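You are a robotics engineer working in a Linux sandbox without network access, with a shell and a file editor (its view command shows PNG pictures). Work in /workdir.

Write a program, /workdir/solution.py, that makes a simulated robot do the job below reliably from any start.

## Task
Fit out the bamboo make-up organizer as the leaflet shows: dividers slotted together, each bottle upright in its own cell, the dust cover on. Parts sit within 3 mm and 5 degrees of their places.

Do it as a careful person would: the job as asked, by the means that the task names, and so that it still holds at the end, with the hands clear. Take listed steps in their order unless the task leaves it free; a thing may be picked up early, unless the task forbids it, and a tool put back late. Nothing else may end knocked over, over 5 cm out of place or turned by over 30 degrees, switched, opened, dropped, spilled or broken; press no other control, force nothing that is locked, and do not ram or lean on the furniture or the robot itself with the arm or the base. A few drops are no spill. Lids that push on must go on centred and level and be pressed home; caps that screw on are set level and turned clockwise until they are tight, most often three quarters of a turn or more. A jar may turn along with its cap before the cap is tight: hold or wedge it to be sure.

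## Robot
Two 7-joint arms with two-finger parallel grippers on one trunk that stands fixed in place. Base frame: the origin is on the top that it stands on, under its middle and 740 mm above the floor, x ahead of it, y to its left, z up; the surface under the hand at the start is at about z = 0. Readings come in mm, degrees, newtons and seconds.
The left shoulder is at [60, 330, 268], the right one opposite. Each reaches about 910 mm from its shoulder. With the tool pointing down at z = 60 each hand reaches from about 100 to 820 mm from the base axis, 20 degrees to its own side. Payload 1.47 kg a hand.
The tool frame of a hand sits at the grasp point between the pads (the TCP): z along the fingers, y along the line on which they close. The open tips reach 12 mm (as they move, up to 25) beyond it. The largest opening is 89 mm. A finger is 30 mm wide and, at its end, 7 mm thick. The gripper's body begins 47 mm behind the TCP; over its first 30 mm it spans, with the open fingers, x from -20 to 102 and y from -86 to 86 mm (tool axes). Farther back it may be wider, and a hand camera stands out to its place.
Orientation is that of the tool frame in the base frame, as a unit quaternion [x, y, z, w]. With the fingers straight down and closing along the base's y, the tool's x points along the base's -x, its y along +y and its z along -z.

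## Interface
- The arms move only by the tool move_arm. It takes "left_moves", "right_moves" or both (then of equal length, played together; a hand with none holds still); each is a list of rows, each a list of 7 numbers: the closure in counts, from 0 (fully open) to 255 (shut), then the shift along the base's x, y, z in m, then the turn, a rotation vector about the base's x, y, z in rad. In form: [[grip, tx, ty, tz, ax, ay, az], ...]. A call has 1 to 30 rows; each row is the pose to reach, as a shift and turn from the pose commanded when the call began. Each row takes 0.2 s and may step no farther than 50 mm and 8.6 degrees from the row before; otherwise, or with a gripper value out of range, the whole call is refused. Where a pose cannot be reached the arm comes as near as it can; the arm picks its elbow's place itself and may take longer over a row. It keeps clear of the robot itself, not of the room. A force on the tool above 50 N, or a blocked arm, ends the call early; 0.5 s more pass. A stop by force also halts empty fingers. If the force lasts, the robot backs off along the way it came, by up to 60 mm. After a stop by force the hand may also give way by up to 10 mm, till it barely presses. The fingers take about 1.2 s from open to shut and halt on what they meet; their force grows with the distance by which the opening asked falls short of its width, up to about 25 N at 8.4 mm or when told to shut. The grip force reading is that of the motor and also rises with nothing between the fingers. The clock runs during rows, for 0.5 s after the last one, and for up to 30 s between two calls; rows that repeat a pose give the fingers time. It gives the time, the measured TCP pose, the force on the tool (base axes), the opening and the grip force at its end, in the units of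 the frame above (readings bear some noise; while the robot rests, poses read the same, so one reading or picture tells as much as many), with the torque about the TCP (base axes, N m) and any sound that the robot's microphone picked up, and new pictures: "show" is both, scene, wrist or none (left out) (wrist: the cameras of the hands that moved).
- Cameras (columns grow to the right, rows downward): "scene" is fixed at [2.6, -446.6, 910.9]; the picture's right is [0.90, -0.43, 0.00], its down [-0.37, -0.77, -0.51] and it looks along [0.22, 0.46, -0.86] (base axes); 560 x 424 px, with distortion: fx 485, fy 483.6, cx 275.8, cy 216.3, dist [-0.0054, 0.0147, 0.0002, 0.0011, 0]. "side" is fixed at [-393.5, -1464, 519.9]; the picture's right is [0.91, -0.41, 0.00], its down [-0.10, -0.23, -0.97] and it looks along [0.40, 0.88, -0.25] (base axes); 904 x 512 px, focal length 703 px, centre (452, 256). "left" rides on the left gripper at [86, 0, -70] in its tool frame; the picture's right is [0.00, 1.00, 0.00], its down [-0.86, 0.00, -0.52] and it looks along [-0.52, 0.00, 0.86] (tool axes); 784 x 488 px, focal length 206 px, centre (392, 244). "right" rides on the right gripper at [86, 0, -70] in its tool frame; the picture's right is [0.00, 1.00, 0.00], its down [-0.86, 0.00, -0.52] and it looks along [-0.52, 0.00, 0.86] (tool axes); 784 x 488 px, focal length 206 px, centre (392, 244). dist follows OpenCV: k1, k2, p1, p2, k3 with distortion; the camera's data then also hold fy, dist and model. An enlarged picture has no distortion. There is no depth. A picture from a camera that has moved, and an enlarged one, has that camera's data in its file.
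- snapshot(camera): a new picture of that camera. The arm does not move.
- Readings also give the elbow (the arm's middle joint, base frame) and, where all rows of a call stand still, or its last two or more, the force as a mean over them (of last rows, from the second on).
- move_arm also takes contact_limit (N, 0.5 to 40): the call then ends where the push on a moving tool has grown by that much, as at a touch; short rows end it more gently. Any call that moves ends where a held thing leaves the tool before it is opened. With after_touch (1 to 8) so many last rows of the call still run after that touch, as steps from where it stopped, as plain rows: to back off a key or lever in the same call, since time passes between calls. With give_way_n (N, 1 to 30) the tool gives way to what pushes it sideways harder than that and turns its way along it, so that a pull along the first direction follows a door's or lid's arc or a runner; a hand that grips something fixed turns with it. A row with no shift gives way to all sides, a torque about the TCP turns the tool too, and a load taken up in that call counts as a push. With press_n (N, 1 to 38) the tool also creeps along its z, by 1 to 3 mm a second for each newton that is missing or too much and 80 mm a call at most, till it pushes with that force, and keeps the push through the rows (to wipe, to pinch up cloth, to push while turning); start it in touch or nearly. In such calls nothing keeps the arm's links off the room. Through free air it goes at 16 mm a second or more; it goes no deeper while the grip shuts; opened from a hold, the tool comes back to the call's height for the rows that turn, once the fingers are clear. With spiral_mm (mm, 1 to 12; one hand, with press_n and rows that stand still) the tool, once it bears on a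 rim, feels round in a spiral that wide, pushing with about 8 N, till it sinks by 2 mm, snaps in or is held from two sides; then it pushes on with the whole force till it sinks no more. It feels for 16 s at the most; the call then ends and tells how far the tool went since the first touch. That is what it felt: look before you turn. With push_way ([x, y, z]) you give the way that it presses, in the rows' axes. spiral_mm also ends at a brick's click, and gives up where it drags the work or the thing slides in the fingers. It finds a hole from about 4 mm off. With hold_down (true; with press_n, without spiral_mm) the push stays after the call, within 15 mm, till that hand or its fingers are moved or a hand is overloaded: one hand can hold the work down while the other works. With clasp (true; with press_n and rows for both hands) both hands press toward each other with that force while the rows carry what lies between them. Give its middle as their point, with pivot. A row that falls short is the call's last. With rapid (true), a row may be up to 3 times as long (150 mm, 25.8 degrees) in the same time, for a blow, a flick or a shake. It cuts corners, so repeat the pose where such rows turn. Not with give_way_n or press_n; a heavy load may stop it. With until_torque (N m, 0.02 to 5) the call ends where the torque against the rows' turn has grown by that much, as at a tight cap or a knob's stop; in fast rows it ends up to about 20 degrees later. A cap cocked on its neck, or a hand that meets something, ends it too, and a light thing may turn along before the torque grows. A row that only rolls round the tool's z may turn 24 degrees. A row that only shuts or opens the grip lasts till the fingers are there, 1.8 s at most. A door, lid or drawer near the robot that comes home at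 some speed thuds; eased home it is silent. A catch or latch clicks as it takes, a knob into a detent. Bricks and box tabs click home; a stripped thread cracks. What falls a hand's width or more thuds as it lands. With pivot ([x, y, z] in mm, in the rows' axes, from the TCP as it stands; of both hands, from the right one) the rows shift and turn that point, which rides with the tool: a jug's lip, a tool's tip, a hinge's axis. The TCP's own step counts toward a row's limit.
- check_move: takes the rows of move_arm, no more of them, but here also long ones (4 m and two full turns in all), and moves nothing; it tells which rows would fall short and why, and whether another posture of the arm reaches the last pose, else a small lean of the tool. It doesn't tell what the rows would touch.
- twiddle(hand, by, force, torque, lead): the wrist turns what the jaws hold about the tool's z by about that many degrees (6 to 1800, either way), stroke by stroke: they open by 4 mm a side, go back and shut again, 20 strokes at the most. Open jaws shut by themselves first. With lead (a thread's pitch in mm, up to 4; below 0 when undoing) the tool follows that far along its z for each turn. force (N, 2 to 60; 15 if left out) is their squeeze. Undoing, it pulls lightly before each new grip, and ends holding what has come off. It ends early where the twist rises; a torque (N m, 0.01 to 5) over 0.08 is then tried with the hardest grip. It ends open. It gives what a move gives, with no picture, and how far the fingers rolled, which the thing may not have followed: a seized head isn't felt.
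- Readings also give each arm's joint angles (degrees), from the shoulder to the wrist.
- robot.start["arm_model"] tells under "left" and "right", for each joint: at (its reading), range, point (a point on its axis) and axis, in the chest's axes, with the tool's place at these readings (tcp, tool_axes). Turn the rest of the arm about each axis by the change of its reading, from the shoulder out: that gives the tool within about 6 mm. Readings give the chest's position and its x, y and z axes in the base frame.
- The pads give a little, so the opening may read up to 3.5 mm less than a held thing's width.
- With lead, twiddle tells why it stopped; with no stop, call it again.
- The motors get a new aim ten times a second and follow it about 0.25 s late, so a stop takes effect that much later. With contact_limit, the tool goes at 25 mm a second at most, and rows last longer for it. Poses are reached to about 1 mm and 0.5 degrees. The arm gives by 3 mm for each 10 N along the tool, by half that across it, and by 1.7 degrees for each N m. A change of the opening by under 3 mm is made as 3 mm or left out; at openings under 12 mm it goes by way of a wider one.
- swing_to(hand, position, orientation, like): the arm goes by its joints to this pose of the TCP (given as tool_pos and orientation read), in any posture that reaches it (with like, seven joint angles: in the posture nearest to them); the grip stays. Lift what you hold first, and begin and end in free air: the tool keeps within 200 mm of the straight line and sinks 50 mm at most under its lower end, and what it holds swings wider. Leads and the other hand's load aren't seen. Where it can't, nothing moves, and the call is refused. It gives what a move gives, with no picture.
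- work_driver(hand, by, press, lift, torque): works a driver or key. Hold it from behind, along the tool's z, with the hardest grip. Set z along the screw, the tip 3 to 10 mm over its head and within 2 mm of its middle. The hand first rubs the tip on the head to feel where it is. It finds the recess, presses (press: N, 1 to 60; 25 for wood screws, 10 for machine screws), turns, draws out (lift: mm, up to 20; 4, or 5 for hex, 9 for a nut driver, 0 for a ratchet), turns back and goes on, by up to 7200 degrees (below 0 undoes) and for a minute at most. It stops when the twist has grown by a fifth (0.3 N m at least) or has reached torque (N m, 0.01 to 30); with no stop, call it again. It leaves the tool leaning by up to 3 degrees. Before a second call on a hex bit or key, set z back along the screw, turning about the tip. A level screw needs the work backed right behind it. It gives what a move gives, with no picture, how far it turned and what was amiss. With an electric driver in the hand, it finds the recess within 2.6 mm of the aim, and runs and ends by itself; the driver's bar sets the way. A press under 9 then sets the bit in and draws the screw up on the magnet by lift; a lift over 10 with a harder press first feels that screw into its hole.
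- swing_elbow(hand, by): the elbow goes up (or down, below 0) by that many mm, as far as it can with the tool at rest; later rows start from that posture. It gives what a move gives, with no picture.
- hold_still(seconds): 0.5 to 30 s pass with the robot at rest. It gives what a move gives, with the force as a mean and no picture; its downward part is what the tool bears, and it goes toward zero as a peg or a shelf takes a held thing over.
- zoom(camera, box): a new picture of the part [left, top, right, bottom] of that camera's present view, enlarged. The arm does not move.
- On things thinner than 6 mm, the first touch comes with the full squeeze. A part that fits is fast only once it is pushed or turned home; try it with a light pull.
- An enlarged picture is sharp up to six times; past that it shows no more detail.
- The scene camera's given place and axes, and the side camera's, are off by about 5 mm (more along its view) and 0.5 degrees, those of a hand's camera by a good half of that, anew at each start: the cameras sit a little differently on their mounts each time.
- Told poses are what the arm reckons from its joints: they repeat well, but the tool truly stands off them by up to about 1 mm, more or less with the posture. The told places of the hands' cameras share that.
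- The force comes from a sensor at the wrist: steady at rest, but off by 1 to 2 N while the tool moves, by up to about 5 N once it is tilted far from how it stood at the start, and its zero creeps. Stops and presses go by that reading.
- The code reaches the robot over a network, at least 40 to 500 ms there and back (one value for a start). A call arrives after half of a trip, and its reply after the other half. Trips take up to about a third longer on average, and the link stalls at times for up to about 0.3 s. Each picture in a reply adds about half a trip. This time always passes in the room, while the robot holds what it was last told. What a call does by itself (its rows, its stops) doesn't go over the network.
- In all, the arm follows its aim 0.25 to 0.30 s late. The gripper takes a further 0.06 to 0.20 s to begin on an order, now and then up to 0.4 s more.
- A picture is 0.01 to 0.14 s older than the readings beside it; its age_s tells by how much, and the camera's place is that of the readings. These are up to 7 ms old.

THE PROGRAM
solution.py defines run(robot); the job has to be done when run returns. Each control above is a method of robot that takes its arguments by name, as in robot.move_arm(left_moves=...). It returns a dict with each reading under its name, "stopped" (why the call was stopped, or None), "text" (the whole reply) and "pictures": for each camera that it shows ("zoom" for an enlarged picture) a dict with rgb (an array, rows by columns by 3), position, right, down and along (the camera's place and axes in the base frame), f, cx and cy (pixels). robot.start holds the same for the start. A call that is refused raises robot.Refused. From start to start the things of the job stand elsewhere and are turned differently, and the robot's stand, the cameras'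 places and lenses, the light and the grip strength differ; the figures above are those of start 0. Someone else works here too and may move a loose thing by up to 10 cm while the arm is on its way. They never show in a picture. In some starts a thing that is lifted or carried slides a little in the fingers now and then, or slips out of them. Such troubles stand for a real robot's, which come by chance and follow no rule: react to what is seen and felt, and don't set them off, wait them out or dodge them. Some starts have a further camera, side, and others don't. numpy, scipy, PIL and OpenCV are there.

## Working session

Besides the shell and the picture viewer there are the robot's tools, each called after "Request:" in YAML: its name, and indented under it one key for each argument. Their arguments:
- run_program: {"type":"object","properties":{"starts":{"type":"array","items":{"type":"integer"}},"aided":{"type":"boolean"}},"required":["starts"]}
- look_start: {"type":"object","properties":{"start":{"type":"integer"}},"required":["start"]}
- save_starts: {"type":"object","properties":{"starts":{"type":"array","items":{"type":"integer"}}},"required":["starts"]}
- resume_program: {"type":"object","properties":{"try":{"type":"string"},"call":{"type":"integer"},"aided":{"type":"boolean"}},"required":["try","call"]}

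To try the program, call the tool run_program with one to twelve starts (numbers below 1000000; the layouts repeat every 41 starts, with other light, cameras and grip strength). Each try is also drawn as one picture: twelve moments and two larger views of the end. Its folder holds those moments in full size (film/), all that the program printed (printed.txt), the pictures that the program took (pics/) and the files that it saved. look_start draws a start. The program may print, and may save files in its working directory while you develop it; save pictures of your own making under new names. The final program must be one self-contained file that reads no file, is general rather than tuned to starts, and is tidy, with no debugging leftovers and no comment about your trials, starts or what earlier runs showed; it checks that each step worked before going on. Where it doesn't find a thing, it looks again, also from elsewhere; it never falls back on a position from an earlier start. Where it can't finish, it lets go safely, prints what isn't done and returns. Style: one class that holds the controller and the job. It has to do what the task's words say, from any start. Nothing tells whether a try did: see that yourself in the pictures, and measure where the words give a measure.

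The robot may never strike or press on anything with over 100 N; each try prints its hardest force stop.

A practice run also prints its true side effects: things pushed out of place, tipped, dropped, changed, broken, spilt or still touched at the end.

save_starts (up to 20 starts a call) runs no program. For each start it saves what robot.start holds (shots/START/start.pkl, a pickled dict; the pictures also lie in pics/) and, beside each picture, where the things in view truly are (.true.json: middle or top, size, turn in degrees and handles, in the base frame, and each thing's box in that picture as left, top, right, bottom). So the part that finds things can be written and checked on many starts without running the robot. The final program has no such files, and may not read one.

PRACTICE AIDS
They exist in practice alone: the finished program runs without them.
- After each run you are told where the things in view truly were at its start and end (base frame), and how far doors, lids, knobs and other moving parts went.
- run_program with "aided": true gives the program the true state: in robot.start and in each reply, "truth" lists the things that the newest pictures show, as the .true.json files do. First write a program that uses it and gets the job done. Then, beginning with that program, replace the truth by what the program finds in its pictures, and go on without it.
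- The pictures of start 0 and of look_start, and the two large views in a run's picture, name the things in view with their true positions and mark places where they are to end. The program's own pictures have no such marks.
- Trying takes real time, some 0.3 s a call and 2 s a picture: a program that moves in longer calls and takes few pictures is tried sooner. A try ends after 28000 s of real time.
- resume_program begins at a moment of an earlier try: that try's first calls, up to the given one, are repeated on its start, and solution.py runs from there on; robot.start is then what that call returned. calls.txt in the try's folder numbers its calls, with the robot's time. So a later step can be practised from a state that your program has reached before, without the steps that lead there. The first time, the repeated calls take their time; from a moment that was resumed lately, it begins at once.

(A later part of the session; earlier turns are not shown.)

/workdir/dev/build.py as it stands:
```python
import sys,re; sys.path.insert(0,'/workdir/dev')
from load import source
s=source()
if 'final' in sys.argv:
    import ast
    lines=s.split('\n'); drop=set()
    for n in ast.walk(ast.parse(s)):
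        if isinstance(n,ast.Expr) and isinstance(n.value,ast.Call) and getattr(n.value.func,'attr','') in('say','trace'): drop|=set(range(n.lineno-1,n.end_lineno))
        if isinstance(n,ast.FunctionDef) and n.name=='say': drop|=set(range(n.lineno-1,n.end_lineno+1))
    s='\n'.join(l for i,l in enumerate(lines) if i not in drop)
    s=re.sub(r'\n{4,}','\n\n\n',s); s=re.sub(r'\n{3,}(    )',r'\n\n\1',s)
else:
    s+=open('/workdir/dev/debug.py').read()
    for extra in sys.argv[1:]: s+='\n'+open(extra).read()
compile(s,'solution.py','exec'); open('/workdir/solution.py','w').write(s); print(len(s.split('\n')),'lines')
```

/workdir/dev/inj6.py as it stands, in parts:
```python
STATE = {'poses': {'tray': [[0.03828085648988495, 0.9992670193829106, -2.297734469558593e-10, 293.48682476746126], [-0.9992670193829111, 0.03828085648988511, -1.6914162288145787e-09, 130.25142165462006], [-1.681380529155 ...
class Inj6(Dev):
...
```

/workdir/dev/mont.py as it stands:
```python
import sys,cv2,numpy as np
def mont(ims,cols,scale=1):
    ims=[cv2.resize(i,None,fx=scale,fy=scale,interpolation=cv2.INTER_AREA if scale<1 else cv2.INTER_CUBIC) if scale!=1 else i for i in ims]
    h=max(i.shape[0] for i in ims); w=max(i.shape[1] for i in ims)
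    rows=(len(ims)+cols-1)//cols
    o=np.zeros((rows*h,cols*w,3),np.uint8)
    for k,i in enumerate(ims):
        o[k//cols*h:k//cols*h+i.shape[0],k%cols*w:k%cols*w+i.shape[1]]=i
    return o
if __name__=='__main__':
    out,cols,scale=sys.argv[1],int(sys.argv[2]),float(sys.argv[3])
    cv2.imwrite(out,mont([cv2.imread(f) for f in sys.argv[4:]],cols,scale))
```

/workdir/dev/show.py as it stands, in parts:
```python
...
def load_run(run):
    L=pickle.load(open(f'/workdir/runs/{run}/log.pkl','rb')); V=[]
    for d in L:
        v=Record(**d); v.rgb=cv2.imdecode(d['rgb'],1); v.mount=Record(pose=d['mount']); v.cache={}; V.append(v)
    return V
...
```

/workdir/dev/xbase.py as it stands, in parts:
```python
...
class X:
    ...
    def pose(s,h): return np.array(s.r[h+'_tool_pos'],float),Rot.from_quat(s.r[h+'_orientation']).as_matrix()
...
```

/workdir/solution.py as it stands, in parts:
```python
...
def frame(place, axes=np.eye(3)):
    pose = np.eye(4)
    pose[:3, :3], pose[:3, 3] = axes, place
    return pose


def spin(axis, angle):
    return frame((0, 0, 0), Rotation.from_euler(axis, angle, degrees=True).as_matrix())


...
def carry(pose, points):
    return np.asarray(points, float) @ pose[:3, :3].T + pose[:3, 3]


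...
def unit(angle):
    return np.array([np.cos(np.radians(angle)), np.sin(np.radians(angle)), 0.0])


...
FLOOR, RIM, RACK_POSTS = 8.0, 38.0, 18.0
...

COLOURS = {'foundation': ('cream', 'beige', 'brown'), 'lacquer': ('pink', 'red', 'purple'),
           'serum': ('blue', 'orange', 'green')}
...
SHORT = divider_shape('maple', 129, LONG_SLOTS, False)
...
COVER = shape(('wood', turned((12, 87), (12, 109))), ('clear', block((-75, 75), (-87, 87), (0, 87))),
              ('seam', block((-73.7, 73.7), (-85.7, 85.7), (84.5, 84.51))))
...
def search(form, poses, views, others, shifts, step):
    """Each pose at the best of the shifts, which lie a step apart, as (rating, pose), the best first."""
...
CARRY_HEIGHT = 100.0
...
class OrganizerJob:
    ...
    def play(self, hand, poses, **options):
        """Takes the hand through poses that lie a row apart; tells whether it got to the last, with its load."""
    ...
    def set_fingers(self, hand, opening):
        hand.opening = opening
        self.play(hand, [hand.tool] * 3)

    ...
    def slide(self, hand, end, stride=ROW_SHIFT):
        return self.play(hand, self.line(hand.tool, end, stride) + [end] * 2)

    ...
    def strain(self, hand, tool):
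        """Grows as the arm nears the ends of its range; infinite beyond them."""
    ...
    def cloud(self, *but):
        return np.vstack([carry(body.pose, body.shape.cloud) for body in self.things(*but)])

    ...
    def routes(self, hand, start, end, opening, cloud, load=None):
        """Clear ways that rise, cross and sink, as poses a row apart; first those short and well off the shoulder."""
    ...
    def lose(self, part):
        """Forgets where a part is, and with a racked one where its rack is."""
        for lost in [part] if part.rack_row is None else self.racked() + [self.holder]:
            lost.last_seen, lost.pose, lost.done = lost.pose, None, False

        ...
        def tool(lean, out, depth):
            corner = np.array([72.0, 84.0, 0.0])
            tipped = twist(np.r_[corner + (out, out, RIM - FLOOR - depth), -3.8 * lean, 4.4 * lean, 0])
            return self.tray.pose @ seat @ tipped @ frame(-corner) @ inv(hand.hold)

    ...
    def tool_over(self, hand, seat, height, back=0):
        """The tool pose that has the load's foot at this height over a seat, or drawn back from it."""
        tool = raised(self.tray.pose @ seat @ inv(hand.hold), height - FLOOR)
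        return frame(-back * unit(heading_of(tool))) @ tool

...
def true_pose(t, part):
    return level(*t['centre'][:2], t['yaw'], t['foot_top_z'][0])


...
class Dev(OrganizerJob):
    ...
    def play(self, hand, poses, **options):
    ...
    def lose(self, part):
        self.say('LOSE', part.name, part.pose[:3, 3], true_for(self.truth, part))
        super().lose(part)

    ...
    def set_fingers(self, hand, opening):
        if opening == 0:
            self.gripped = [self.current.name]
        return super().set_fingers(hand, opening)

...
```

```bash
cd /workdir && cat > dev/inj9.py <<'EOF'
# three bottles are first set 3 mm off; the cover is let go once on its way
class Inj9(Dev):
    dropped = set()

    def insert(self, hand, seat):
        part = hand.load
        if part.name in ('beige foundation', 'red lacquer', 'green serum') and not part.settings:
            rng = np.random.default_rng(int(abs(hand.tool[0, 3]) * 1000))
            way = rng.choice((90, -90)) if part.kind == 'foundation' else rng.uniform(0, 360)
            seat = frame(2.9 * unit(way)) @ seat
            self.slide(hand, self.tool_over(hand, seat, RIM + 9))
        super().insert(hand, seat)

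    def lift(self, hand):
        ok, part = super().lift(hand), hand.load
        if not ok or part.kind != 'cover' or part.name in self.dropped:
            return ok
        self.dropped.add(part.name)
        rng = np.random.default_rng(int(abs(hand.tool[0, 3]) * 1000))
        end = self.tool_over(hand, part.seat, CARRY_HEIGHT)
        end = min((self.tool_over(hand, part.seat @ spin('z', a), CARRY_HEIGHT) for a in (0, 180)), key=lambda t: self.strain(hand, t))
        way = next(self.routes(hand, hand.tool, end, hand.width, self.cloud(part), (part.shape, hand.hold)))
        share = rng.uniform(0.3, 1)
        self.play(hand, way[:max(int(share * len(way)), 1)])
        if not hand.load:
            return False
        hand.load, hand.opening = None, hand.width + 8
        self.play(hand, [hand.tool] * 6)
        self.set_fingers(hand, 0)
        self.say('COVER LET GO', share, carry(inv(self.tray.pose), part.pose[:3, 3]))
        self.lose(part)
        self.fresh = part
        return False

    def find(self, part, views):
        if getattr(self, 'fresh', None) is part:
            self.fresh = None
            ts = [t for t in self.truth if part.kind in t['name']]
            self.say('LANDED', [(t['centre'], t['yaw'], t['tilt'], t['foot_top_z']) for t in ts])
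        return super().find(part, views)

    def say(self, *words):
        super().say(*words)
        self.events = [e for e in self.events if re.search('FAILED|SHORT|NO PLAN|COVER|LANDED', e)]
Dev = Inj9
EOF
python3 dev/build.py dev/inj9.py
```

```text
2049 lines
```

Request:
run_program:
  starts: [146,147,148,149]
  aided: true

```text
start 146: the program ran to its end; ended at 2085 s after 1401 calls; force stops 0; side effects: none; picture: runs/052_start146/film.png
truly, at the start (base frame, mm): bamboo organizer middle [319.0, 144.0, 19.0], turned -99.0 degrees; long brown divider middle [175.0, 323.0, 23.0], turned -73.0 degrees; short cream divider middle [252.0, 346.0, 23.0], turned -73.0 degrees; long brown divider middle [213.0, 335.0, 23.0], turned -73.0 degrees; short cream divider middle [290.0, 358.0, 23.0], turned -73.0 degrees; brown foundation bottle middle [132.0, -237.0, 37.0], turned 42.0 degrees; beige foundation bottle middle [213.0, -164.0, 37.0], turned -144.0 degrees; cream foundation bottle middle [286.0, -171.0, 37.0], turned 57.0 degrees; purple nail lacquer bottle middle [374.0, -278.0, 35.0], turned -76.0 degrees; red nail lacquer bottle middle [252.0, 8.0, 35.0], turned -54.0 degrees; pink nail lacquer bottle middle [512.0, 67.0, 35.0], turned -53.0 degrees; green serum bottle middle [528.0, 218.0, 39.0], turned 95.0 degrees; orange serum bottle middle [526.0, -52.0, 39.0], turned 178.0 degrees; blue serum bottle middle [381.0, -50.0, 39.0], turned 114.0 degrees; clear dust cover middle [491.0, 365.0, 55.0], turned 79.0 degrees; divider holder middle [232.0, 341.0, 9.0], turned -73.0 degrees
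truly, at the end (base frame, mm): bamboo organizer middle [322.0, 146.0, 19.0], turned -100.0 degrees; long brown divider middle [320.0, 132.0, 23.0], turned -10.0 degrees; short cream divider middle [348.0, 141.0, 23.0], turned -100.0 degrees; long brown divider middle [328.0, 176.0, 23.0], turned -10.0 degrees; short cream divider middle [296.0, 151.0, 23.0], turned -100.0 degrees; brown foundation bottle middle [385.0, 190.0, 47.0], turned 80.0 degrees; beige foundation bottle middle [332.0, 198.0, 47.0], turned -100.0 degrees; cream foundation bottle middle [280.0, 204.0, 45.0], turned 80.0 degrees; purple nail lacquer bottle middle [376.0, 145.0, 43.0], turned -101.0 degrees; red nail lacquer bottle middle [324.0, 154.0, 43.0], turned -99.0 degrees; pink nail lacquer bottle middle [271.0, 164.0, 43.0], turned -100.0 degrees; green serum bottle middle [367.0, 96.0, 47.0], turned 75.0 degrees; orange serum bottle middle [315.0, 105.0, 47.0], turned -147.0 degrees; blue serum bottle middle [261.0, 114.0, 47.0], turned 155.0 degrees; clear dust cover middle [410.0, 255.0, 76.0], turned 81.0 degrees
Stopped: the brown foundation would not go into its place. Not done: brown foundation, dust cover
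[1092|c853|v194] COVER LET GO 0.52 [-108.49   59.5    99.84]
[1096|c856|v195] LANDED [([384.0, 249.0, 78.0], 91.0, 14, [0.0, 156.0])]
[1112|c873|v199] SHORT left stopped in row 7 (left hand): the force on the tool changed by
[1131|c892|v203] SHORT left stopped in row 6 (left hand): the force on the tool changed by
[1151|c911|v207] SHORT left stopped in row 7 (left hand): the force on the tool changed by
[1174|c935|v216] SHORT left stopped in row 5 (left hand): the force on the tool changed by
END done 12 events 26 worst 140.3 mm 16 deg; bad: ['beige foundation', 'brown foundation', 'dust cover'] cpu 493 MB 444

start 147: the program ran to its end; ended at 1451 s after 1177 calls; force stops 0; side effects: none; picture: runs/052_start147/film.png
truly, at the start (base frame, mm): bamboo organizer middle [381.0, -72.0, 19.0], turned 17.0 degrees; long brown divider middle [220.0, 178.0, 23.0], turned -97.0 degrees; short cream divider middle [299.0, 168.0, 23.0], turned -97.0 degrees; long brown divider middle [260.0, 173.0, 23.0], turned -97.0 degrees; short cream divider middle [339.0, 163.0, 23.0], turned -97.0 degrees; brown foundation bottle middle [353.0, -300.0, 37.0], turned -28.0 degrees; beige foundation bottle middle [190.0, -99.0, 37.0], turned 7.0 degrees; cream foundation bottle middle [206.0, 12.0, 37.0], turned 38.0 degrees; purple nail lacquer bottle middle [453.0, -294.0, 35.0], turned -107.0 degrees; red nail lacquer bottle middle [169.0, -168.0, 35.0], turned -58.0 degrees; pink nail lacquer bottle middle [539.0, 69.0, 35.0], turned 179.0 degrees; green serum bottle middle [277.0, -232.0, 39.0], turned -114.0 degrees; orange serum bottle middle [240.0, -377.0, 39.0], turned -66.0 degrees; blue serum bottle middle [533.0, -137.0, 39.0], turned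 21.0 degrees; clear dust cover middle [505.0, 208.0, 55.0], turned -79.0 degrees; divider holder middle [279.0, 171.0, 9.0], turned -97.0 degrees
truly, at the end (base frame, mm): bamboo organizer middle [381.0, -72.0, 19.0], turned 17.0 degrees; long brown divider middle [395.0, -68.0, 23.0], turned -73.0 degrees; short cream divider middle [373.0, -47.0, 23.0], turned 17.0 degrees; long brown divider middle [352.0, -81.0, 23.0], turned -73.0 degrees; short cream divider middle [389.0, -98.0, 23.0], turned 17.0 degrees; brown foundation bottle middle [317.0, -35.0, 45.0], turned 17.0 degrees; beige foundation bottle middle [335.0, -87.0, 45.0], turned 17.0 degrees; cream foundation bottle middle [350.0, -137.0, 45.0], turned 17.0 degrees; purple nail lacquer bottle middle [359.0, -24.0, 43.0], turned -164.0 degrees; red nail lacquer bottle middle [374.0, -75.0, 43.0], turned 15.0 degrees; pink nail lacquer bottle middle [388.0, -126.0, 43.0], turned -163.0 degrees; green serum bottle middle [404.0, -10.0, 47.0], turned -104.0 degrees; orange serum bottle middle [420.0, -60.0, 47.0], turned -9.0 degrees; blue serum bottle middle [433.0, -109.0, 47.0], turned 50.0 degrees; clear dust cover middle [446.0, -39.0, 86.0], turned -144.0 degrees
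Stopped: the dust cover would not go into its place. Not done: dust cover
[1197|c968|v213] COVER LET GO 0.81 [17.19 20.01 99.87]
[1200|c971|v214] LANDED [([453.0, -36.0, 86.0], -142.0, 32, [0.0, 172.0])]
[1228|c993|v218] SHORT right stopped in row 2 (right hand): the force on the tool changed 
[1244|c1012|v222] SHORT right stopped in row 3 (right hand): the force on the tool changed
[1272|c1033|v225] SHORT left stopped in row 3 (left hand): the force on the tool changed b
[1286|c1049|v228] SHORT left stopped in row 2 (left hand): the force on the tool changed b
END done 13 events 9 worst 73.3 mm 32 deg; bad: ['blue serum', 'dust cover'] cpu 124 MB 444

start 148: the program ran to its end; ended at 1097 s after 909 calls; force stops 0; side effects: none; picture: runs/052_start148/film.png
truly, at the start (base frame, mm): bamboo organizer middle [280.0, 20.0, 19.0], turned -89.0 degrees; long brown divider middle [29.0, 149.0, 23.0], turned -92.0 degrees; short cream divider middle [109.0, 146.0, 23.0], turned -92.0 degrees; long brown divider middle [69.0, 148.0, 23.0], turned -92.0 degrees; short cream divider middle [149.0, 145.0, 23.0], turned -92.0 degrees; brown foundation bottle middle [28.0, -147.0, 37.0], turned 4.0 degrees; beige foundation bottle middle [245.0, -410.0, 37.0], turned 137.0 degrees; cream foundation bottle middle [251.0, -167.0, 37.0], turned -14.0 degrees; purple nail lacquer bottle middle [132.0, -194.0, 35.0], turned 90.0 degrees; red nail lacquer bottle middle [433.0, -148.0, 35.0], turned -121.0 degrees; pink nail lacquer bottle middle [256.0, -234.0, 35.0], turned 34.0 degrees; green serum bottle middle [93.0, -97.0, 39.0], turned 154.0 degrees; orange serum bottle middle [218.0, -302.0, 39.0], turned 80.0 degrees; blue serum bottle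 middle [410.0, -221.0, 39.0], turned -108.0 degrees; clear dust cover middle [403.0, 377.0, 55.0], turned 101.0 degrees; organizer leaflet middle [589.0, -130.0, 133.0], turned -91.0 degrees
truly, at the end (base frame, mm): bamboo organizer middle [281.0, 20.0, 19.0], turned -89.0 degrees; long brown divider middle [281.0, 6.0, 23.0], turned 1.0 degrees; short cream divider middle [307.0, 21.0, 23.0], turned -89.0 degrees; long brown divider middle [280.0, 51.0, 23.0], turned 1.0 degrees; short cream divider middle [254.0, 20.0, 23.0], turned -89.0 degrees; brown foundation bottle middle [333.0, 70.0, 45.0], turned -90.0 degrees; beige foundation bottle middle [280.0, 70.0, 45.0], turned -90.0 degrees; cream foundation bottle middle [226.0, 69.0, 45.0], turned 91.0 degrees; purple nail lacquer bottle middle [334.0, 30.0, 43.0], turned 91.0 degrees; red nail lacquer bottle middle [280.0, 29.0, 43.0], turned -89.0 degrees; pink nail lacquer bottle middle [227.0, 28.0, 43.0], turned 91.0 degrees; green serum bottle middle [333.0, -20.0, 47.0], turned 89.0 degrees; orange serum bottle middle [281.0, -21.0, 47.0], turned 127.0 degrees; blue serum bottle middle [229.0, -22.0, 47.0], turned -61.0 degrees; clear dust cover middle [281.0, 21.0, 63.0], turned 91.0 degrees
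[1016|c834|v194] COVER LET GO 0.53 [-160.64   57.83   99.87]
[1019|c837|v195] LANDED [([333.0, 185.0, 55.0], 94.0, 0, [0.0, 109.0])]
END done 14 events 2 worst 1.7 mm 1 deg; bad: [] cpu 71 MB 431

start 149: the program ran to its end; ended at 1658 s after 1090 calls; force stops 0; side effects: none; picture: runs/052_start149/film.png
truly, at the start (base frame, mm): bamboo organizer middle [177.0, -11.0, 19.0], turned -13.0 degrees; long brown divider middle [152.0, 206.0, 23.0], turned -81.0 degrees; short cream divider middle [231.0, 218.0, 23.0], turned -81.0 degrees; long brown divider middle [191.0, 212.0, 23.0], turned -81.0 degrees; short cream divider middle [270.0, 225.0, 23.0], turned -81.0 degrees; brown foundation bottle middle [63.0, -238.0, 37.0], turned -170.0 degrees; beige foundation bottle middle [186.0, -198.0, 37.0], turned 48.0 degrees; cream foundation bottle middle [153.0, -286.0, 37.0], turned 25.0 degrees; purple nail lacquer bottle middle [220.0, -344.0, 35.0], turned 15.0 degrees; red nail lacquer bottle middle [254.0, -189.0, 35.0], turned -87.0 degrees; pink nail lacquer bottle middle [369.0, 27.0, 35.0], turned 161.0 degrees; green serum bottle middle [-34.0, -119.0, 39.0], turned 45.0 degrees; orange serum bottle middle [94.0, -172.0, 39.0], turned 68.0 degrees; blue serum bottle middle [366.0, -113.0, 39.0], turned 56.0 degrees; clear dust cover middle [446.0, 289.0, 55.0], turned 54.0 degrees; organizer leaflet middle [537.0, -60.0, 133.0], turned -89.0 degrees
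truly, at the end (base frame, mm): bamboo organizer middle [177.0, -11.0, 19.0], turned -13.0 degrees; long brown divider middle [191.0, -14.0, 23.0], turned -103.0 degrees; short cream divider middle [183.0, 15.0, 23.0], turned -13.0 degrees; long brown divider middle [147.0, -4.0, 23.0], turned -103.0 degrees; short cream divider middle [171.0, -36.0, 23.0], turned -13.0 degrees; brown foundation bottle middle [142.0, 53.0, 45.0], turned 167.0 degrees; beige foundation bottle middle [130.0, 1.0, 45.0], turned 167.0 degrees; cream foundation bottle middle [118.0, -51.0, 45.0], turned -11.0 degrees; purple nail lacquer bottle middle [181.0, 42.0, 43.0], turned 167.0 degrees; red nail lacquer bottle middle [170.0, -10.0, 43.0], turned -14.0 degrees; pink nail lacquer bottle middle [158.0, -60.0, 43.0], turned 167.0 degrees; green serum bottle middle [229.0, 32.0, 47.0], turned -9.0 degrees; orange serum bottle middle [216.0, -20.0, 47.0], turned 50.0 degrees; blue serum bottle middle [205.0, -73.0, 47.0], turned 94.0 degrees; clear dust cover middle [168.0, -9.0, 77.0], turned -13.0 degrees
Stopped: the dust cover would not go into its place. Not done: dust cover
[1284|c862|v192] COVER LET GO 0.89 [ -1.56  -1.12 100.12]
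[1288|c865|v193] LANDED [([168.0, -9.0, 78.0], -13.0, 10, [11.0, 145.0])]
[1305|c879|v196] SHORT left stopped in row 7 (left hand): the force on the tool changed by
[1363|c914|v202] SHORT right stopped in row 7 (right hand): the force on the tool changed 
[1382|c930|v205] SHORT right stopped in row 7 (right hand): the force on the tool changed 
[1427|c953|v208] SHORT left stopped in row 7 (left hand): the force on the tool changed by
END done 13 events 12 worst 9.7 mm 9 deg; bad: ['dust cover'] cpu 92 MB 447
```

```bash
cd /workdir; for s in 146 147 149; do echo == $s; grep -A22 "COVER LET GO" runs/052_start$s/log.txt | cut -c1-165; done; grep -n "COVER\b\|KNOB" dev/src/b_things.py
```

```text
== 146
[1092|c853|v194] COVER LET GO 0.52 [-108.49   59.5    99.84]
[1092|c853|v194] LOSE dust cover [394.52 242.02  99.84] {'name': 'clear dust cover', 'centre': [384.0, 249.0, 78.0], 'size': [150.0, 174.0, 109.0], 'yaw': 91.0, 'til
[1096|c856|v195] LANDED [([384.0, 249.0, 78.0], 91.0, 14, [0.0, 156.0])]
[1096|c856|v195] find dust cover 0.71 [381.85 263.34   0.     0.    -0.    59.67]
[1098|c859|v196] recheck dust cover 0.54 [-0.06 -1.54 -6.33]
[1100|c862|v196] plan dust cover left spot 0.00 tilt 0.00 rolls -24.87 27.06 room 35.64 17.72
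[1104|c865|v197] recheck dust cover 0.53 [ 2.62  7.01 -4.04]
[1106|c868|v198] recheck dust cover 0.53 [ 0.33  2.04 -6.37]
[1109|c871|v199] recheck dust cover 0.53 [ 0.74 -0.97 -6.24]
[1112|c873|v199] SHORT left stopped in row 7 (left hand): the force on the tool changed by as much as was asked; the commanded pose now lies on the row's line, as fa
[1112|c873|v199] not gripped stopped in row 7 (left hand): the force on the tool changed by as much as was asked; the commanded pose now lies on the row's line, as f
[1115|c875|v199] NOT PICKED dust cover
[1118|c878|v200] recheck dust cover 0.55 [-1.56 -9.79  2.03]
[1120|c881|v200] plan dust cover left spot 0.00 tilt -0.00 rolls 5.70 72.06 room 35.65 16.79
[1123|c884|v201] recheck dust cover 0.51 [-9.    2.79 -0.29]
[1125|c887|v202] recheck dust cover 0.53 [ 2.5   5.22 -5.68]
[1127|c890|v203] recheck dust cover 0.52 [ 0.43 -6.21  1.67]
[1131|c892|v203] SHORT left stopped in row 6 (left hand): the force on the tool changed by as much as was asked; the commanded pose now lies on the row's line, as fa
[1131|c892|v203] not gripped stopped in row 6 (left hand): the force on the tool changed by as much as was asked; the commanded pose now lies on the row's line, as f
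[1134|c894|v203] NOT PICKED dust cover
[1136|c897|v204] recheck dust cover 0.56 [ 6.97 -0.78  6.01]
[1138|c900|v204] plan dust cover left spot 0.00 tilt -0.00 rolls -82.67 -17.94 room 52.86 17.31
[1143|c903|v205] recheck dust cover 0.48 [ 9.67  2.21 -4.  ]
== 147
[1197|c968|v213] COVER LET GO 0.81 [17.19 20.01 99.87]
[1197|c968|v213] LOSE dust cover [392.78 -47.43  99.87] {'name': 'clear dust cover', 'centre': [453.0, -36.0, 86.0], 'size': [150.0, 174.0, 109.0], 'yaw': -142.0, 't
[1200|c971|v214] LANDED [([453.0, -36.0, 86.0], -142.0, 32, [0.0, 172.0])]
[1200|c971|v214] find dust cover 0.63 [470.38 -20.45   0.     0.     0.    43.3 ]
[1203|c974|v215] recheck dust cover 0.52 [ 2.53  6.49 -2.07]
[1213|c981|v215] plan dust cover right spot -0.00 tilt 0.00 rolls 18.46 -6.73 room 21.68 20.76
[1222|c985|v216] recheck dust cover 0.49 [-20.25 -18.6   -3.84]
[1224|c988|v217] recheck dust cover 0.52 [-1.14  8.26  0.06]
[1226|c991|v218] recheck dust cover 0.50 [-0.15  1.75  0.03]
[1228|c993|v218] SHORT right stopped in row 2 (right hand): the force on the tool changed by as much as was asked; the commanded pose now lies on the row's line, as 
[1228|c993|v218] not gripped stopped in row 2 (right hand): the force on the tool changed by as much as was asked; the commanded pose now lies on the row's line, as 
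[1231|c995|v218] NOT PICKED dust cover
[1232|c998|v219] recheck dust cover 0.49 [9.7  0.55 2.21]
[1234|c1001|v219] plan dust cover right spot 0.00 tilt -0.00 rolls -27.04 -51.73 room 29.05 19.94
[1237|c1004|v220] recheck dust cover 0.53 [-10.28   7.64  -2.21]
[1239|c1007|v221] recheck dust cover 0.59 [-1.74  5.28 -0.07]
[1241|c1010|v222] recheck dust cover 0.58 [-0.72 -1.43 -0.09]
[1244|c1012|v222] SHORT right stopped in row 3 (right hand): the force on the tool changed by as much as was asked; the commanded pose now lies on the row's line, as
[1244|c1012|v222] not gripped stopped in row 3 (right hand): the force on the tool changed by as much as was asked; the commanded pose now lies on the row's line, as
[1246|c1014|v222] NOT PICKED dust cover
[1248|c1017|v223] recheck dust cover 0.45 [ 8.1  -3.79 -0.08]
[1258|c1024|v223] plan dust cover left spot 0.00 tilt 0.00 rolls 4.06 -6.74 room 13.10 17.06
[1268|c1028|v224] recheck dust cover 0.48 [ 0.94  9.17 -1.85]
== 149
[1284|c862|v192] COVER LET GO 0.89 [ -1.56  -1.12 100.12]
[1284|c862|v192] LOSE dust cover [176.18 -11.41 100.12] {'name': 'clear dust cover', 'centre': [168.0, -9.0, 78.0], 'size': [150.0, 174.0, 109.0], 'yaw': -13.0, 'til
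[1288|c865|v193] LANDED [([168.0, -9.0, 78.0], -13.0, 10, [11.0, 145.0])]
[1288|c865|v193] find dust cover 0.76 [159.26  -4.06   8.    -0.    -0.   160.18]
[1291|c868|v194] recheck dust cover 0.59 [-5.76  3.87  6.59]
[1294|c871|v194] plan dust cover left spot -0.00 tilt 0.00 rolls -0.15 -2.14 room 15.89 14.37
[1298|c874|v195] recheck dust cover 0.53 [ 5.34 -8.33  6.23]
[1301|c877|v196] recheck dust cover 0.55 [ 0.03 -2.86  1.8 ]
[1305|c879|v196] SHORT left stopped in row 7 (left hand): the force on the tool changed by as much as was asked; the commanded pose now lies on the row's line, as fa
[1305|c879|v196] not gripped stopped in row 7 (left hand): the force on the tool changed by as much as was asked; the commanded pose now lies on the row's line, as f
[1308|c881|v196] NOT PICKED dust cover
[1310|c884|v197] recheck dust cover 0.55 [ 0.78  7.85 -2.53]
[1327|c892|v197] plan dust cover right spot 0.00 tilt 0.00 rolls -5.79 -7.77 room 15.90 16.16
[1342|c897|v198] recheck dust cover 0.44 [-4.12  8.54 -1.59]
[1342|c897|v198] LOSE dust cover [158.9   -5.22   8.  ] {'name': 'clear dust cover', 'centre': [168.0, -9.0, 77.0], 'size': [150.0, 174.0, 109.0], 'yaw': -13.0, 'til
[1345|c900|v199] find dust cover 0.72 [158.9  -15.4    8.     0.     0.   159.86]
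[1349|c903|v200] recheck dust cover 0.55 [ 2.16 -1.01 -3.96]
[1351|c906|v200] plan dust cover right spot 0.00 tilt -0.00 rolls -7.02 7.23 room 15.89 16.93
[1355|c909|v201] recheck dust cover 0.51 [-0.83  5.88 -6.1 ]
[1358|c912|v202] recheck dust cover 0.51 [ 0.89 -4.35 -1.84]
[1363|c914|v202] SHORT right stopped in row 7 (right hand): the force on the tool changed by as much as was asked; the commanded pose now lies on the row's line, as 
[1363|c914|v202] not gripped stopped in row 7 (right hand): the force on the tool changed by as much as was asked; the commanded pose now lies on the row's line, as 
[1366|c916|v202] NOT PICKED dust cover
65:KNOB = shape(('wood', turned((12, 87), (12, 109))))
66:COVER = shape(('wood', turned((12, 87), (12, 109))), ('clear', block((-75, 75), (-87, 87), (0, 87))),
```

```bash
cd /workdir && cat dev/src/b_things.py dev/src/c_vision.py
```

```text
# ---------------------------------------------------------------- the organizer and its parts

FLOOR, RIM, RACK_POSTS = 8.0, 38.0, 18.0
LONG_SLOTS, SHORT_SLOTS = (-30.5, 14.5), (-26.5, 26.5)
CELL_ROWS = (-53.0, 0.0, 53.0)
RACK_ROWS = (-60.0, -20.0, 20.0, 60.0)


def tray_shape():
    solids = [block((-79, 79), (-91, 91), (0, FLOOR))]
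    for s in (-1, 1):
        solids += [block((s * 65, s * 71), (-77, 77), (FLOOR, RIM)), block((-71, 71), (s * 77, s * 83), (FLOOR, RIM))]
    return shape(*[('wood', c) for c in solids])


def divider_shape(paint, length, notches, notched_on_top):
    """A divider that stands on the origin: a whole half, and a half in three pieces between the notches."""
    end = length / 2
    whole, cut = ((0, 4, 15), (15, 26, 30)) if notched_on_top else ((15, 26, 30), (0, 4, 15))

    def piece(left, right, heights):
        outline = []
        for z in heights:
            outer = z in (0, 30)
            outline += [(x - s * outer * (2 if abs(x) == end else 1.2), y, z)
                        for x, s in ((left, -1), (right, 1)) for y in (-2.5, 2.5)]
        return paint, np.array(outline, float)

    a, b = notches
    return shape(piece(-end, end, whole), piece(-end, a - 3, cut), piece(a + 3, b - 3, cut), piece(b + 3, end, cut),
                 pitch=1.7, stress_ends=3)


def lies_flat(part):
    """Whether a part is a divider that turns up a face rather than an edge."""
    return part.kind == 'divider' and abs(part.pose[2, 2]) < 0.7


def rack_shape(dividers):
    """The holder and the dividers that stand in it, as one shape."""
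    return shape(HOLDER_PLATE, *[(d.paint, d.shape.corners + (0, d.rack_row, FLOOR)) for d in dividers], stress_ends=2)


def bottle_shape(kind, colour):
    if kind == 'serum':
        return shape((colour, turned((17.5, 0), (19.5, 2), (19.5, 41), (17, 46), (11, 49))),
                     ('white', turned((10, 49), (10, 62))), ('white', turned((6, 62), (6, 74), (3.5, 77))))
    if kind == 'lacquer':
        return shape((colour, rounded(31, 39, 36, 4)), ('black', turned((8, 36), (8, 70))))
    return shape((colour, rounded(24, 39, 50, 3.5)), ('gold', turned((9.5, 50), (9.5, 74))))


COLOURS = {'foundation': ('cream', 'beige', 'brown'), 'lacquer': ('pink', 'red', 'purple'),
           'serum': ('blue', 'orange', 'green')}

TRAY = tray_shape()
RIBS = shape(*[('wood', block((x + s * 3.5, x + s * 6.5), (e * 74, e * 77), (FLOOR, RIM)))
               for x in LONG_SLOTS for s in (-1, 1) for e in (-1, 1)])
LONG = divider_shape('walnut', 153, SHORT_SLOTS, True)
SHORT = divider_shape('maple', 129, LONG_SLOTS, False)
HOLDER_PLATE = 'dark', block((-40, 40), (-75, 75), (0, FLOOR))
HOLDER = shape(HOLDER_PLATE, *[('clear', block((x - 3.5, x + 3.5), (y - 9.5, y + 9.5), (RACK_POSTS - 0.1, RACK_POSTS)))
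                               for x in (-35, 35) for y in RACK_ROWS])
KNOB = shape(('wood', turned((12, 87), (12, 109))))
COVER = shape(('wood', turned((12, 87), (12, 109))), ('clear', block((-75, 75), (-87, 87), (0, 87))),
              ('seam', block((-73.7, 73.7), (-85.7, 85.7), (84.5, 84.51))))
SHEET = shape(('paper', np.array([(x, y, z) for x in (-210, 210) for y, z in ((-96, 0), (38, 265), (40, 264))])),
              pitch=8)
LEAFLET = shape(('paper', np.array([(x, y, z) for x in (-210, 210) for y, z in ((-96, 0), (38, 265), (97, 0))])),
                pitch=5)
WALL_BEHIND_LEAFLET = 125
PILLAR = shape(('robot', turned((63, 0), (63, 10))), ('robot', turned((48, 0), (48, 160), (62, 330))), pitch=5)
POST = shape(('robot', turned((50, 0), (50, 48))), ('robot', block((-120, 70), (-28, 28), (90, 112))),
             ('robot', np.vstack([turned((22, 0)), turned((22, 600)) - (140, 0, 0)])), pitch=5)

# Ranges of hue, saturation and lightness, from CIE Lab.
ANY_HUE = (-180, 180)
PAINTS = {
    'cream': ((70, 92), (13, 30), (35, 90)), 'beige': ((56, 68), (30, 56), (25, 68)),
    'brown': ((38, 56), (25, 62), (6, 38)), 'pink': ((-2, 16), (28, 65), (25, 70)),
    'red': ((22, 37), (62, 130), (12, 45)), 'purple': ((-54, -36), (45, 110), (6, 35)),
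    'blue': ((-80, -66), (45, 100), (10, 45)), 'orange': ((45, 61), (64, 95), (20, 62)),
    'green': ((135, 151), (35, 80), (14, 55)), 'gold': ((70, 98), (35, 80), (18, 95)),
    'wood': ((68, 83), (40, 70), (20, 75)), 'maple': ((77, 100), (14, 48), (25, 95)),
    'walnut': ((35, 62), (20, 80), (4, 45)), 'black': (ANY_HUE, (0, 200), (0, 14)),
    'white': (ANY_HUE, (0, 15), (62, 100)), 'paper': (ANY_HUE, (0, 14), (60, 100)),
    'grey': (ANY_HUE, (0, 6), (25, 66)), 'slate': ((-170, -50), (0, 25), (20, 70)),
}
TABLE_PAINTS = ('grey', 'slate')


# ---------------------------------------------------------------- the hand

def tip_reach(opening):
    """How far the fingertips reach beyond the TCP."""
    return np.interp(opening, (40, 70, 89), (25, 19, 12))


def hand_blocks(opening):
    """The hand as boxes in the tool frame, each as its lower and upper corner."""
    inner, tip = opening / 2, tip_reach(opening)
    boxes = [((-38, -55, -150), (38, 55, -47)), ((-60, -40, -122), (0, 40, -80)),
             ((38, -20, -102), (108, 20, -60)), ((-55, -55, -300), (55, 55, -150))]
    for near, far, top, bottom in ((0, 8, tip - 4, tip), (0, 15, tip - 45, tip - 4), (0, 30, tip - 65, tip - 45),
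                                   (0, max(64 - inner, 42), -75, tip - 60)):
        boxes += [((-15, inner + near, top), (15, inner + far, bottom)),
                  ((-15, -inner - far, top), (15, -inner - near, bottom))]
    return np.array(boxes, float)


def pointing_down(heading, tilt=0.0):
    """The tool's axes with its camera toward the heading; a tilt above 0 lifts the camera."""
    return spin('z', heading) @ spin('x', 180) @ spin('y', tilt)


def heading_of(tool):
    return bearing(tool[:2, 1]) + 90


def wrist_of(tool):
    return carry(tool, (0, 0, -247))


# ---------------------------------------------------------------- pictures

# How far a thing on the table, or a camera on its hand, may plausibly shift and turn in a fit.
ON_TABLE = (8, 8, 0, 0, 0, 8)
MOUNT_PLAY = (3, 3, 3, 0.5, 0.5, 0.5)


def eye_of(view):
    return view.told @ view.mount.pose


def project(view, points):
    """Pixel places and depths of points in the base frame."""
    local = carry(inv(eye_of(view)), points)
    depth = np.maximum(local[..., 2], 1.0)
    return view.centre + view.focal * local[..., :2] / depth[..., None], depth


def cached(view, key, make):
    if key not in view.cache:
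        view.cache[key] = make()
    return view.cache[key]


def colours(view, octave):
    if octave == 0:
        return cached(view, 0, lambda: cv2.GaussianBlur(view.rgb.astype(np.float32), (0, 0), 0.8))
    return cached(view, octave, lambda: cv2.pyrDown(colours(view, octave - 1)))


def threads(view, octave):
    """The picture with nothing left but its hair-thin bright lines."""
    if octave == 0:
        return cached(view, 'threads',
                      lambda: cv2.morphologyEx(view.rgb.mean(2, np.float32), cv2.MORPH_TOPHAT, np.ones((5, 5))))
    return cached(view, ('threads', octave), lambda: cv2.pyrDown(threads(view, octave - 1)))


def slopes(view, octave):
    """The colour gradient's products xx, xy and yy."""
    def make():
        gx, gy = (cv2.Sobel(colours(view, octave), cv2.CV_32F, *d, scale=1 / 8) for d in ((1, 0), (0, 1)))
        return np.dstack([(gx * gx).mean(2), (gx * gy).mean(2), (gy * gy).mean(2)])
    return cached(view, ('slopes', octave), make)


def tones(view, pixels):
    """Hue, saturation and lightness at the pixel places."""
    smooth = cached(view, 'smooth', lambda: cv2.GaussianBlur(view.rgb, (0, 0), 0.8))
    lab = cv2.cvtColor(sample(smooth, pixels).reshape(1, -1, 3) / np.float32(255), cv2.COLOR_RGB2Lab)
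    light, a, b = lab.reshape(-1, 3).T.reshape((3,) + pixels.shape[:-1])
    return np.degrees(np.arctan2(b, a)), 100 * np.hypot(a, b) / (light + 16), light


def likeness(view, paint, pixels):
    """From 0 to 1, how well the pixel places match the paint; 'any' stands for all but the table's."""
    if paint == 'any':
        return 1 - np.maximum(*(likeness(view, other, pixels) for other in TABLE_PAINTS))
    match = np.float32(1)
    for tone, (low, high), soft in zip(tones(view, pixels), PAINTS[paint], (7, 8, 10)):
        match = match * np.clip(1 - np.maximum(low - tone, tone - high) / soft, 0, 1)
    return match


def uncovered(view):
    """1 where the picture is free of the camera's own hand, else 0."""
    def make():
        mask = np.zeros(view.rgb.shape[:2], np.float32)
        mask[2:-2, 2:-2] = 1
        boxes = hand_blocks(view.opening)
        for low, high in [((-38, -55, -58), (38, 55, -47)), *boxes[4:]]:
            pixels, _ = project(view, carry(view.tool, block(*zip(np.subtract(low, 0.7), np.add(high, 0.7)))))
            cv2.fillConvexPoly(mask, cv2.convexHull(pixels.clip(-2e4, 2e4).round().astype(np.int32)), 0)
        return mask
    return cached(view, 'uncovered', make)


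def sample(image, pixels, octave=0):
    """The image's values at the pixel places, which may have any leading shape."""
    spots = pixels.reshape(-1, 2) / 2 ** octave
    count = len(spots)
    spots = np.vstack([spots, np.zeros((1024 - count % 1024, 2))]).clip(-9e3, 9e3).astype(np.float32)
    values = cv2.remap(image, spots.reshape(-1, 1024, 2), None, cv2.INTER_LINEAR)
    return values.reshape(len(spots), -1)[:count].reshape(pixels.shape[:-1] + image.shape[2:])


def in_sight(view, points, others, body=None):
    """Which points nothing hides; the edge of the picture and the hand are left to `uncovered`."""
    eye, seen = eye_of(view)[:3, 3], np.ones(len(points), bool)
    if len(points) and len(others):
        middle = points.mean(0)
        gaps = gaps_to_rays(np.array([carry(other.pose, other.shape.middle) for other in others]), middle, eye)
        spread = norm(points - middle, axis=1).max() + 2
        for other in (other for other, gap in zip(others, gaps) if gap < other.shape.radius + spread):
            seen[seen] = ~blocked(points[seen], eye, other, 1.0)
    if body is not None:
        seen[seen] = ~blocked(points[seen], eye, body, -0.15)
    return seen


def outline(view, body, others):
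    """Places, directions, lengths and line flags of the body's silhouette and crease samples in sight."""
    edges = body.shape.edges
    rays = carry(inv(body.pose), eye_of(view)[:3, 3]) - edges[:, :3]
    one, two = (edges[:, 6:9] * rays).sum(1), (edges[:, 9:12] * rays).sum(1)
    crease = (edges[:, 6:9] * edges[:, 9:12]).sum(1) < 0.5
    edges = edges[(one * two < 0) | (crease & (one > 0))]
    points = carry(body.pose, edges[:, :3])
    seen = in_sight(view, points, others, body)
    return points[seen], edges[seen, 3:6] @ body.pose[:3, :3].T, edges[seen, 12], edges[seen, 13] > 0


def skin_in_sight(view, body, others):
    """Places and paints of some skin samples that face the camera."""
    points = carry(body.pose, body.shape.skin[:, :3])
    rays = eye_of(view)[:3, 3] - points
    facing = ((body.shape.skin[:, 3:] @ body.pose[:3, :3].T) * rays).sum(1) / norm(rays, axis=1)
    picks = np.flatnonzero((facing > 0.3) & np.isin(body.shape.paints, list(PAINTS)))
    picks = picks[::1 + len(picks) // 150]
    picks = picks[in_sight(view, points[picks], others, body)]
    return points[picks], body.shape.paints[picks]


def across(view, points, directions):
    """Pixel places, depths and unit normals in the picture of edge samples."""
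    pixels, depth = project(view, points)
    along = project(view, points + directions)[0] - pixels
    along /= np.maximum(norm(along, axis=-1, keepdims=True), 1e-9)
    return pixels, depth, along[..., ::-1] * (-1, 1)


def octave_for(view, depth, size):
    """The octave of the picture in which a pixel spans about so many mm."""
    return int(np.clip(np.round(np.log2(size * view.focal / np.median(depth))), 0, 5))


def rate_shifts(body, shifts, views, others, step):
    """For each shift of the body, from 0 to 1, how well edges and colours in the views bear it out."""
    edge_sum = edge_count = paint_sum = paint_count = 1e-6
    for view in views:
        samples = outline(view, body, others)
        points, directions, lengths, lines = (s[::1 + len(s) // 160] for s in samples)
        if len(points) < 5:
            continue
        pixels, depth, normals = across(view, points + shifts[:, None], directions)
        octave = octave_for(view, depth, step / 2)
        xx, xy, yy = np.moveaxis(sample(slopes(view, octave), pixels, octave), -1, 0)
        over = np.maximum(xx * normals[..., 0] ** 2 + 2 * xy * normals.prod(-1) + yy * normals[..., 1] ** 2, 0)
        strength = np.maximum(np.sqrt(over) - np.sqrt(np.maximum(xx + yy - over, 0)), 0)
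        if lines.any():
            octave = octave_for(view, depth, 1.2)
            left, mid, right = (sample(threads(view, octave), pixels + k * 2 ** octave * normals, octave)
                                for k in (-2, 0, 2))
            strength = np.where(lines, 2 * np.maximum(mid - np.maximum(left, right), 0), strength)
        weight = sample(uncovered(view), pixels) * lengths / lengths.sum()
        edge_sum = edge_sum + (weight * strength / (strength + 4)).sum(1)
        edge_count = edge_count + weight.sum(1)
        points, paints = skin_in_sight(view, body, others)
        for paint in set(paints):
            pixels, _ = project(view, points[paints == paint] + shifts[:, None])
            weight = sample(uncovered(view), pixels) / len(points)
            paint_sum = paint_sum + (weight * likeness(view, paint, pixels)).sum(1)
            paint_count = paint_count + weight.sum(1)
    floor = np.full(len(shifts), 0.6)
    return 0.7 * edge_sum / np.maximum(edge_count, floor) + 0.3 * paint_sum / np.maximum(paint_count, floor)


def search(form, poses, views, others, shifts, step):
    """Each pose at the best of the shifts, which lie a step apart, as (rating, pose), the best first."""
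    found = []
    for pose in poses:
        ratings = rate_shifts(Record(shape=form, pose=pose), shifts, views, others, step)
        found.append((ratings.max(), frame(shifts[ratings.argmax()]) @ pose))
    return sorted(found, key=first_of, reverse=True)


def nearest_edges(view, pixels, normals, depth, reach, lines):
    """Offset along the normal, in pixels, and strength of the clearest step, or bright line, within the reach."""
    octave = octave_for(view, depth, 1.2 if lines else reach / 4)
    scale = 2 ** octave
    width = np.maximum(reach * view.focal / depth / scale, 1.2)[:, None]
    steps = np.arange(-np.ceil(width.max()) - 3, np.ceil(width.max()) + 3.1, 0.5)
    line = pixels[:, None] + scale * steps[:, None] * normals[:, None]
    along = scale * normals[:, None, ::-1] * (1, -1)
    image = (threads if lines else colours)(view, octave)
    profile = sum(sample(image, line + k * along, octave) for k in (-1.5, -0.5, 0.5, 1.5)) / 4
    if lines:
        answer = np.maximum(profile[:, 4:-4] - np.maximum(profile[:, :-8], profile[:, 8:]), 0)
    else:
        answer = norm(profile[:, 5:-3] - profile[:, 3:-5], axis=2) / np.sqrt(3)
    before, here, after, steps = answer[:, :-2], answer[:, 1:-1], answer[:, 2:], steps[5:-5]
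    peaks = np.where((here >= before) & (here > after), here, 0)
    best = np.arange(len(pixels)), (np.sqrt(peaks) * np.exp(-0.5 * (steps / width) ** 2)).argmax(1)
    bend = np.minimum(before[best] - 2 * here[best] + after[best], -1e-6)
    return scale * (steps[best[1]] + 0.25 * np.clip((before[best] - after[best]) / bend, -2, 2)), peaks[best]


def fit(body, views, others, freedom, reach=4.0, axes=np.eye(3), mount=None):
    """Moves the body till its edges lie on those in the views, and tells which share of them then does.

    The freedom gives how far it may plausibly shift along and turn about the axes. With a mount, the place of
    the camera on its hand is fitted too.
    """
    spread = np.maximum(np.r_[freedom, MOUNT_PLAY if mount else ()], 1e-5)
    moved, share = np.zeros(len(spread)), 0.0
    for near in np.geomspace(reach, 0.5, 7):
        pivot = frame(carry(body.pose, body.shape.middle), axes)
        rows, misses, weights, met, total = [], [], [], 0.0, 0.0
        for view in views:
            samples = outline(view, body, others)
            inside = sample(uncovered(view), project(view, samples[0])[0]) > 0.99
            points, directions, lengths, lines = (s[inside] for s in samples)
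            if len(points) < 5:
                continue
            pixels, depth, normals = across(view, points, directions)
            offset, strength = nearest_edges(view, pixels, normals, depth, near, False)
            if lines.any():
                offset, strength = np.where(lines, nearest_edges(view, pixels, normals, depth, near, True),
                                            (offset, strength))
            eye, grain = eye_of(view), depth / view.focal
            push = np.c_[normals, -(normals * (pixels - view.centre)).sum(1) / view.focal] @ eye[:3, :3].T
            row = [sign * np.c_[push @ at[:3, :3], np.radians(np.cross(points - at[:3, 3], push)) @ at[:3, :3]]
                   for sign, at in [(1, pivot)] + [(-1, eye)] * bool(mount)]
            miss, slack = offset * grain, np.maximum(near, 1.2 * grain)
            rows.append(np.hstack(row))
            misses.append(miss)
            weights.append(lengths / 5 * strength / (strength + 4) / (1 + (2 * miss / slack) ** 2) ** 2
                           / (0.04 + (0.4 * grain) ** 2))
            met += lengths[(abs(miss) < 1.3 * slack) & (strength > 1.5)].sum()
            total += lengths.sum()
        if total < 30:
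            return 0.0
        rows, misses, weights = np.vstack(rows), np.hstack(misses), np.hstack(weights)
        change = np.linalg.solve(rows.T @ (rows * weights[:, None]) + np.diag(spread ** -2),
                                 rows.T @ (weights * misses) - moved / spread ** 2)
        moved += change
        body.pose = pivot @ twist(change[:6]) @ inv(pivot) @ body.pose
        if mount:
            mount.pose = mount.pose @ twist(change[6:])
        share = met / total
    return share


def paint_map(paint, grid, views, others):
    """The mean likeness to the paint at points, over the views that cover them."""
    total, seen = np.zeros(len(grid), np.float32), np.zeros(len(grid), np.float32)
    for view in views:
        pixels, depth = project(view, grid)
        covered = np.flatnonzero((sample(uncovered(view), pixels) > 0.5) & (depth < 700))
        if len(covered):
            match = likeness(view, paint, pixels[covered])
            match[match > 0.05] *= in_sight(view, grid[covered[match > 0.05]], others)
            total[covered] += match
            seen[covered] += 1
    return total / np.maximum(seen, 1)


def table_outline(views):
    """The convex outline of the table top."""
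    xs, ys = np.arange(-300, 900, 10), np.arange(-800, 800, 10)
    grid = block(xs, ys, [0])
    match = sum(paint_map(paint, grid, views, []) for paint in TABLE_PAINTS)
    mask = (match > 0.7).reshape(len(xs), len(ys)).astype(np.uint8)
    _, labels = cv2.connectedComponents(cv2.morphologyEx(mask, cv2.MORPH_OPEN, np.ones((5, 5))))
    top = labels.ravel() == 1 + np.bincount(labels.ravel(), minlength=2)[1:].argmax()
    return ConvexHull(grid[top, :2]).equations


def within(outline_planes, points, margin):
    return (points[..., :2] @ outline_planes[:, :2].T + outline_planes[:, 2]).max(-1) < -margin


def colour_spots(paint, height, radius, views, others, table, count):
    """The likeliest places on the table for a patch of this paint, seen at this height."""
    pitch = max(4.0, radius / 5)
    xs, ys = np.arange(-200, 800, pitch), np.arange(-750, 750, pitch)
    grid = block(xs, ys, [height])
    mean = (paint_map(paint, grid, views, others) * within(table, grid, 35)).reshape(len(xs), len(ys))
    near, far = (cv2.GaussianBlur(mean, (0, 0), k * radius / pitch) for k in (0.6, 1.5))
    patch, spots = (near - far).ravel(), []
    while len(spots) < count and patch.max() > 0.02:
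        spots.append(grid[patch.argmax(), :2])
        patch[norm(grid[:, :2] - spots[-1], axis=1) < 1.6 * radius] = 0
    return spots


def best_views(views, place, others, count=3):
    """The views that show the surroundings of a place most fully and finely."""
    points, rated = place + block((-20, 20), (-20, 20), (0, 25)), []
    for view in views:
        pixels, depth = project(view, points)
        share = (sample(uncovered(view), pixels) * in_sight(view, points, others)).mean()
        if share > 0.3:
            rated.append((share ** 2 * min(view.focal / depth.mean(), 2), view))
    return [view for _, view in sorted(rated, key=first_of, reverse=True)[:count]]


def rating(body, views, others, step=2.5):
    return float(rate_shifts(body, np.zeros((1, 3)), views, others, step)[0])


def best_fit(form, guesses, views, others, shifts, step, freedom, axes=np.eye(3)):
    """The best of the poses guessed for a shape, shifted and refined, as (rating, pose)."""
    best = 0.0, guesses[0]
    for _, pose in search(form, guesses, views, others, shifts, step)[:3]:
        body = Record(shape=form, pose=pose)
        fit(body, views, others, freedom, 1.3 * step, axes)
        best = max(best, (rating(body, views, others, min(step, 2.5)), body.pose), key=first_of)
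    return best


def best_apart(form, found, others):
    """The best of the matches, each given as (rating, pose), that lie where no other part is."""
    taken = np.array([carry(other.pose, other.shape.middle) for other in others
                      if other.shape is not TRAY and other.shape is not HOLDER])
    apart = min(20, 2.5 * np.ptp(form.box, axis=0).min())
    return max(((score, pose) for score, pose in found
                if norm(taken - carry(pose, form.middle), axis=1).min() > apart), key=first_of, default=(0, np.eye(4)))


def fit_mount(body, views, others, mount):
    """Fits a camera's mount along with the pose of a thing on the table; tells which share of its edges is met.

    Each view is first matched alone, since the mount may be off by as much as lies between parallel edges.
    """
    start, corners, seen = body.pose, body.shape.corners, []
    guesses = [start @ level(0, 0, yaw, z) for yaw in (-1.5, 0, 1.5) for z in (-8, -4, 0, 4, 8)]
    for view in views:
        _, pose = best_fit(body.shape, guesses, [view], others, disc(16, 1.5), 1.5, (8, 8, 4, 0, 0, 8))
        seen.append(project(view, carry(pose, corners)))

    def misses(unknown):
        mount.pose, body.pose = twist(unknown[:6]), start @ level(*unknown[6:])
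        gaps = [(project(view, carry(body.pose, corners))[0] - pixels) * depth[:, None] / view.focal
                for view, (pixels, depth) in zip(views, seen)]
        return np.r_[np.ravel(gaps), unknown[:6] / MOUNT_PLAY]

    misses(least_squares(misses, np.zeros(9), loss='soft_l1').x)
    return fit(body, views, others, ON_TABLE, 2.5, mount=mount)
```

```bash
cd /workdir && cat dev/show.py | head -40; python3 - <<'EOF'
import sys; sys.path.insert(0,'/workdir/dev')
from show import *
from mont import mont
ims=[]
for run,ids in(('052_start146',(195,196,197)),('052_start147',(214,215,216)),('052_start149',(193,194,195))):
    V=load_run(run)
    for i in ids: ims.append(V[i].rgb[...,::-1].copy())
cv2.imwrite('/tmp/m.png',mont(ims,3,.55))
EOF
```

```text
"""show.py run views... : overlays of logged views"""
import sys; sys.path.insert(0,'/workdir/dev')
from load import *
from mont import mont
S=module()
def load_run(run):
    L=pickle.load(open(f'/workdir/runs/{run}/log.pkl','rb')); V=[]
    for d in L:
        v=Record(**d); v.rgb=cv2.imdecode(d['rgb'],1); v.mount=Record(pose=d['mount']); v.cache={}; V.append(v)
    return V
PARTS={p.name:p for p in S.OrganizerJob.list_parts()}
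def bodies(v): return {n:Record(name=n,shape=S.TRAY if n=='tray' else PARTS[n].shape,pose=p.copy()) for n,p in v.poses.items()}
if __name__=='__main__':
    V=load_run(sys.argv[1]); ims=[]; raw='raw' in sys.argv
    for i in [int(a) for a in sys.argv[2:] if a!='raw']:
        v=V[i]; B=list(bodies(v).values())
        im=v.rgb[...,::-1].copy() if raw else overlay(S,v,B,B); cv2.putText(im,'%d %s'%(i,v.hand),(5,20),0,.6,(0,0,255),2); ims.append(im)
    n=len(ims); cv2.imwrite('/tmp/m.png',mont(ims,min(n,2 if n<=4 else 3),1 if n<=4 else .75))
```

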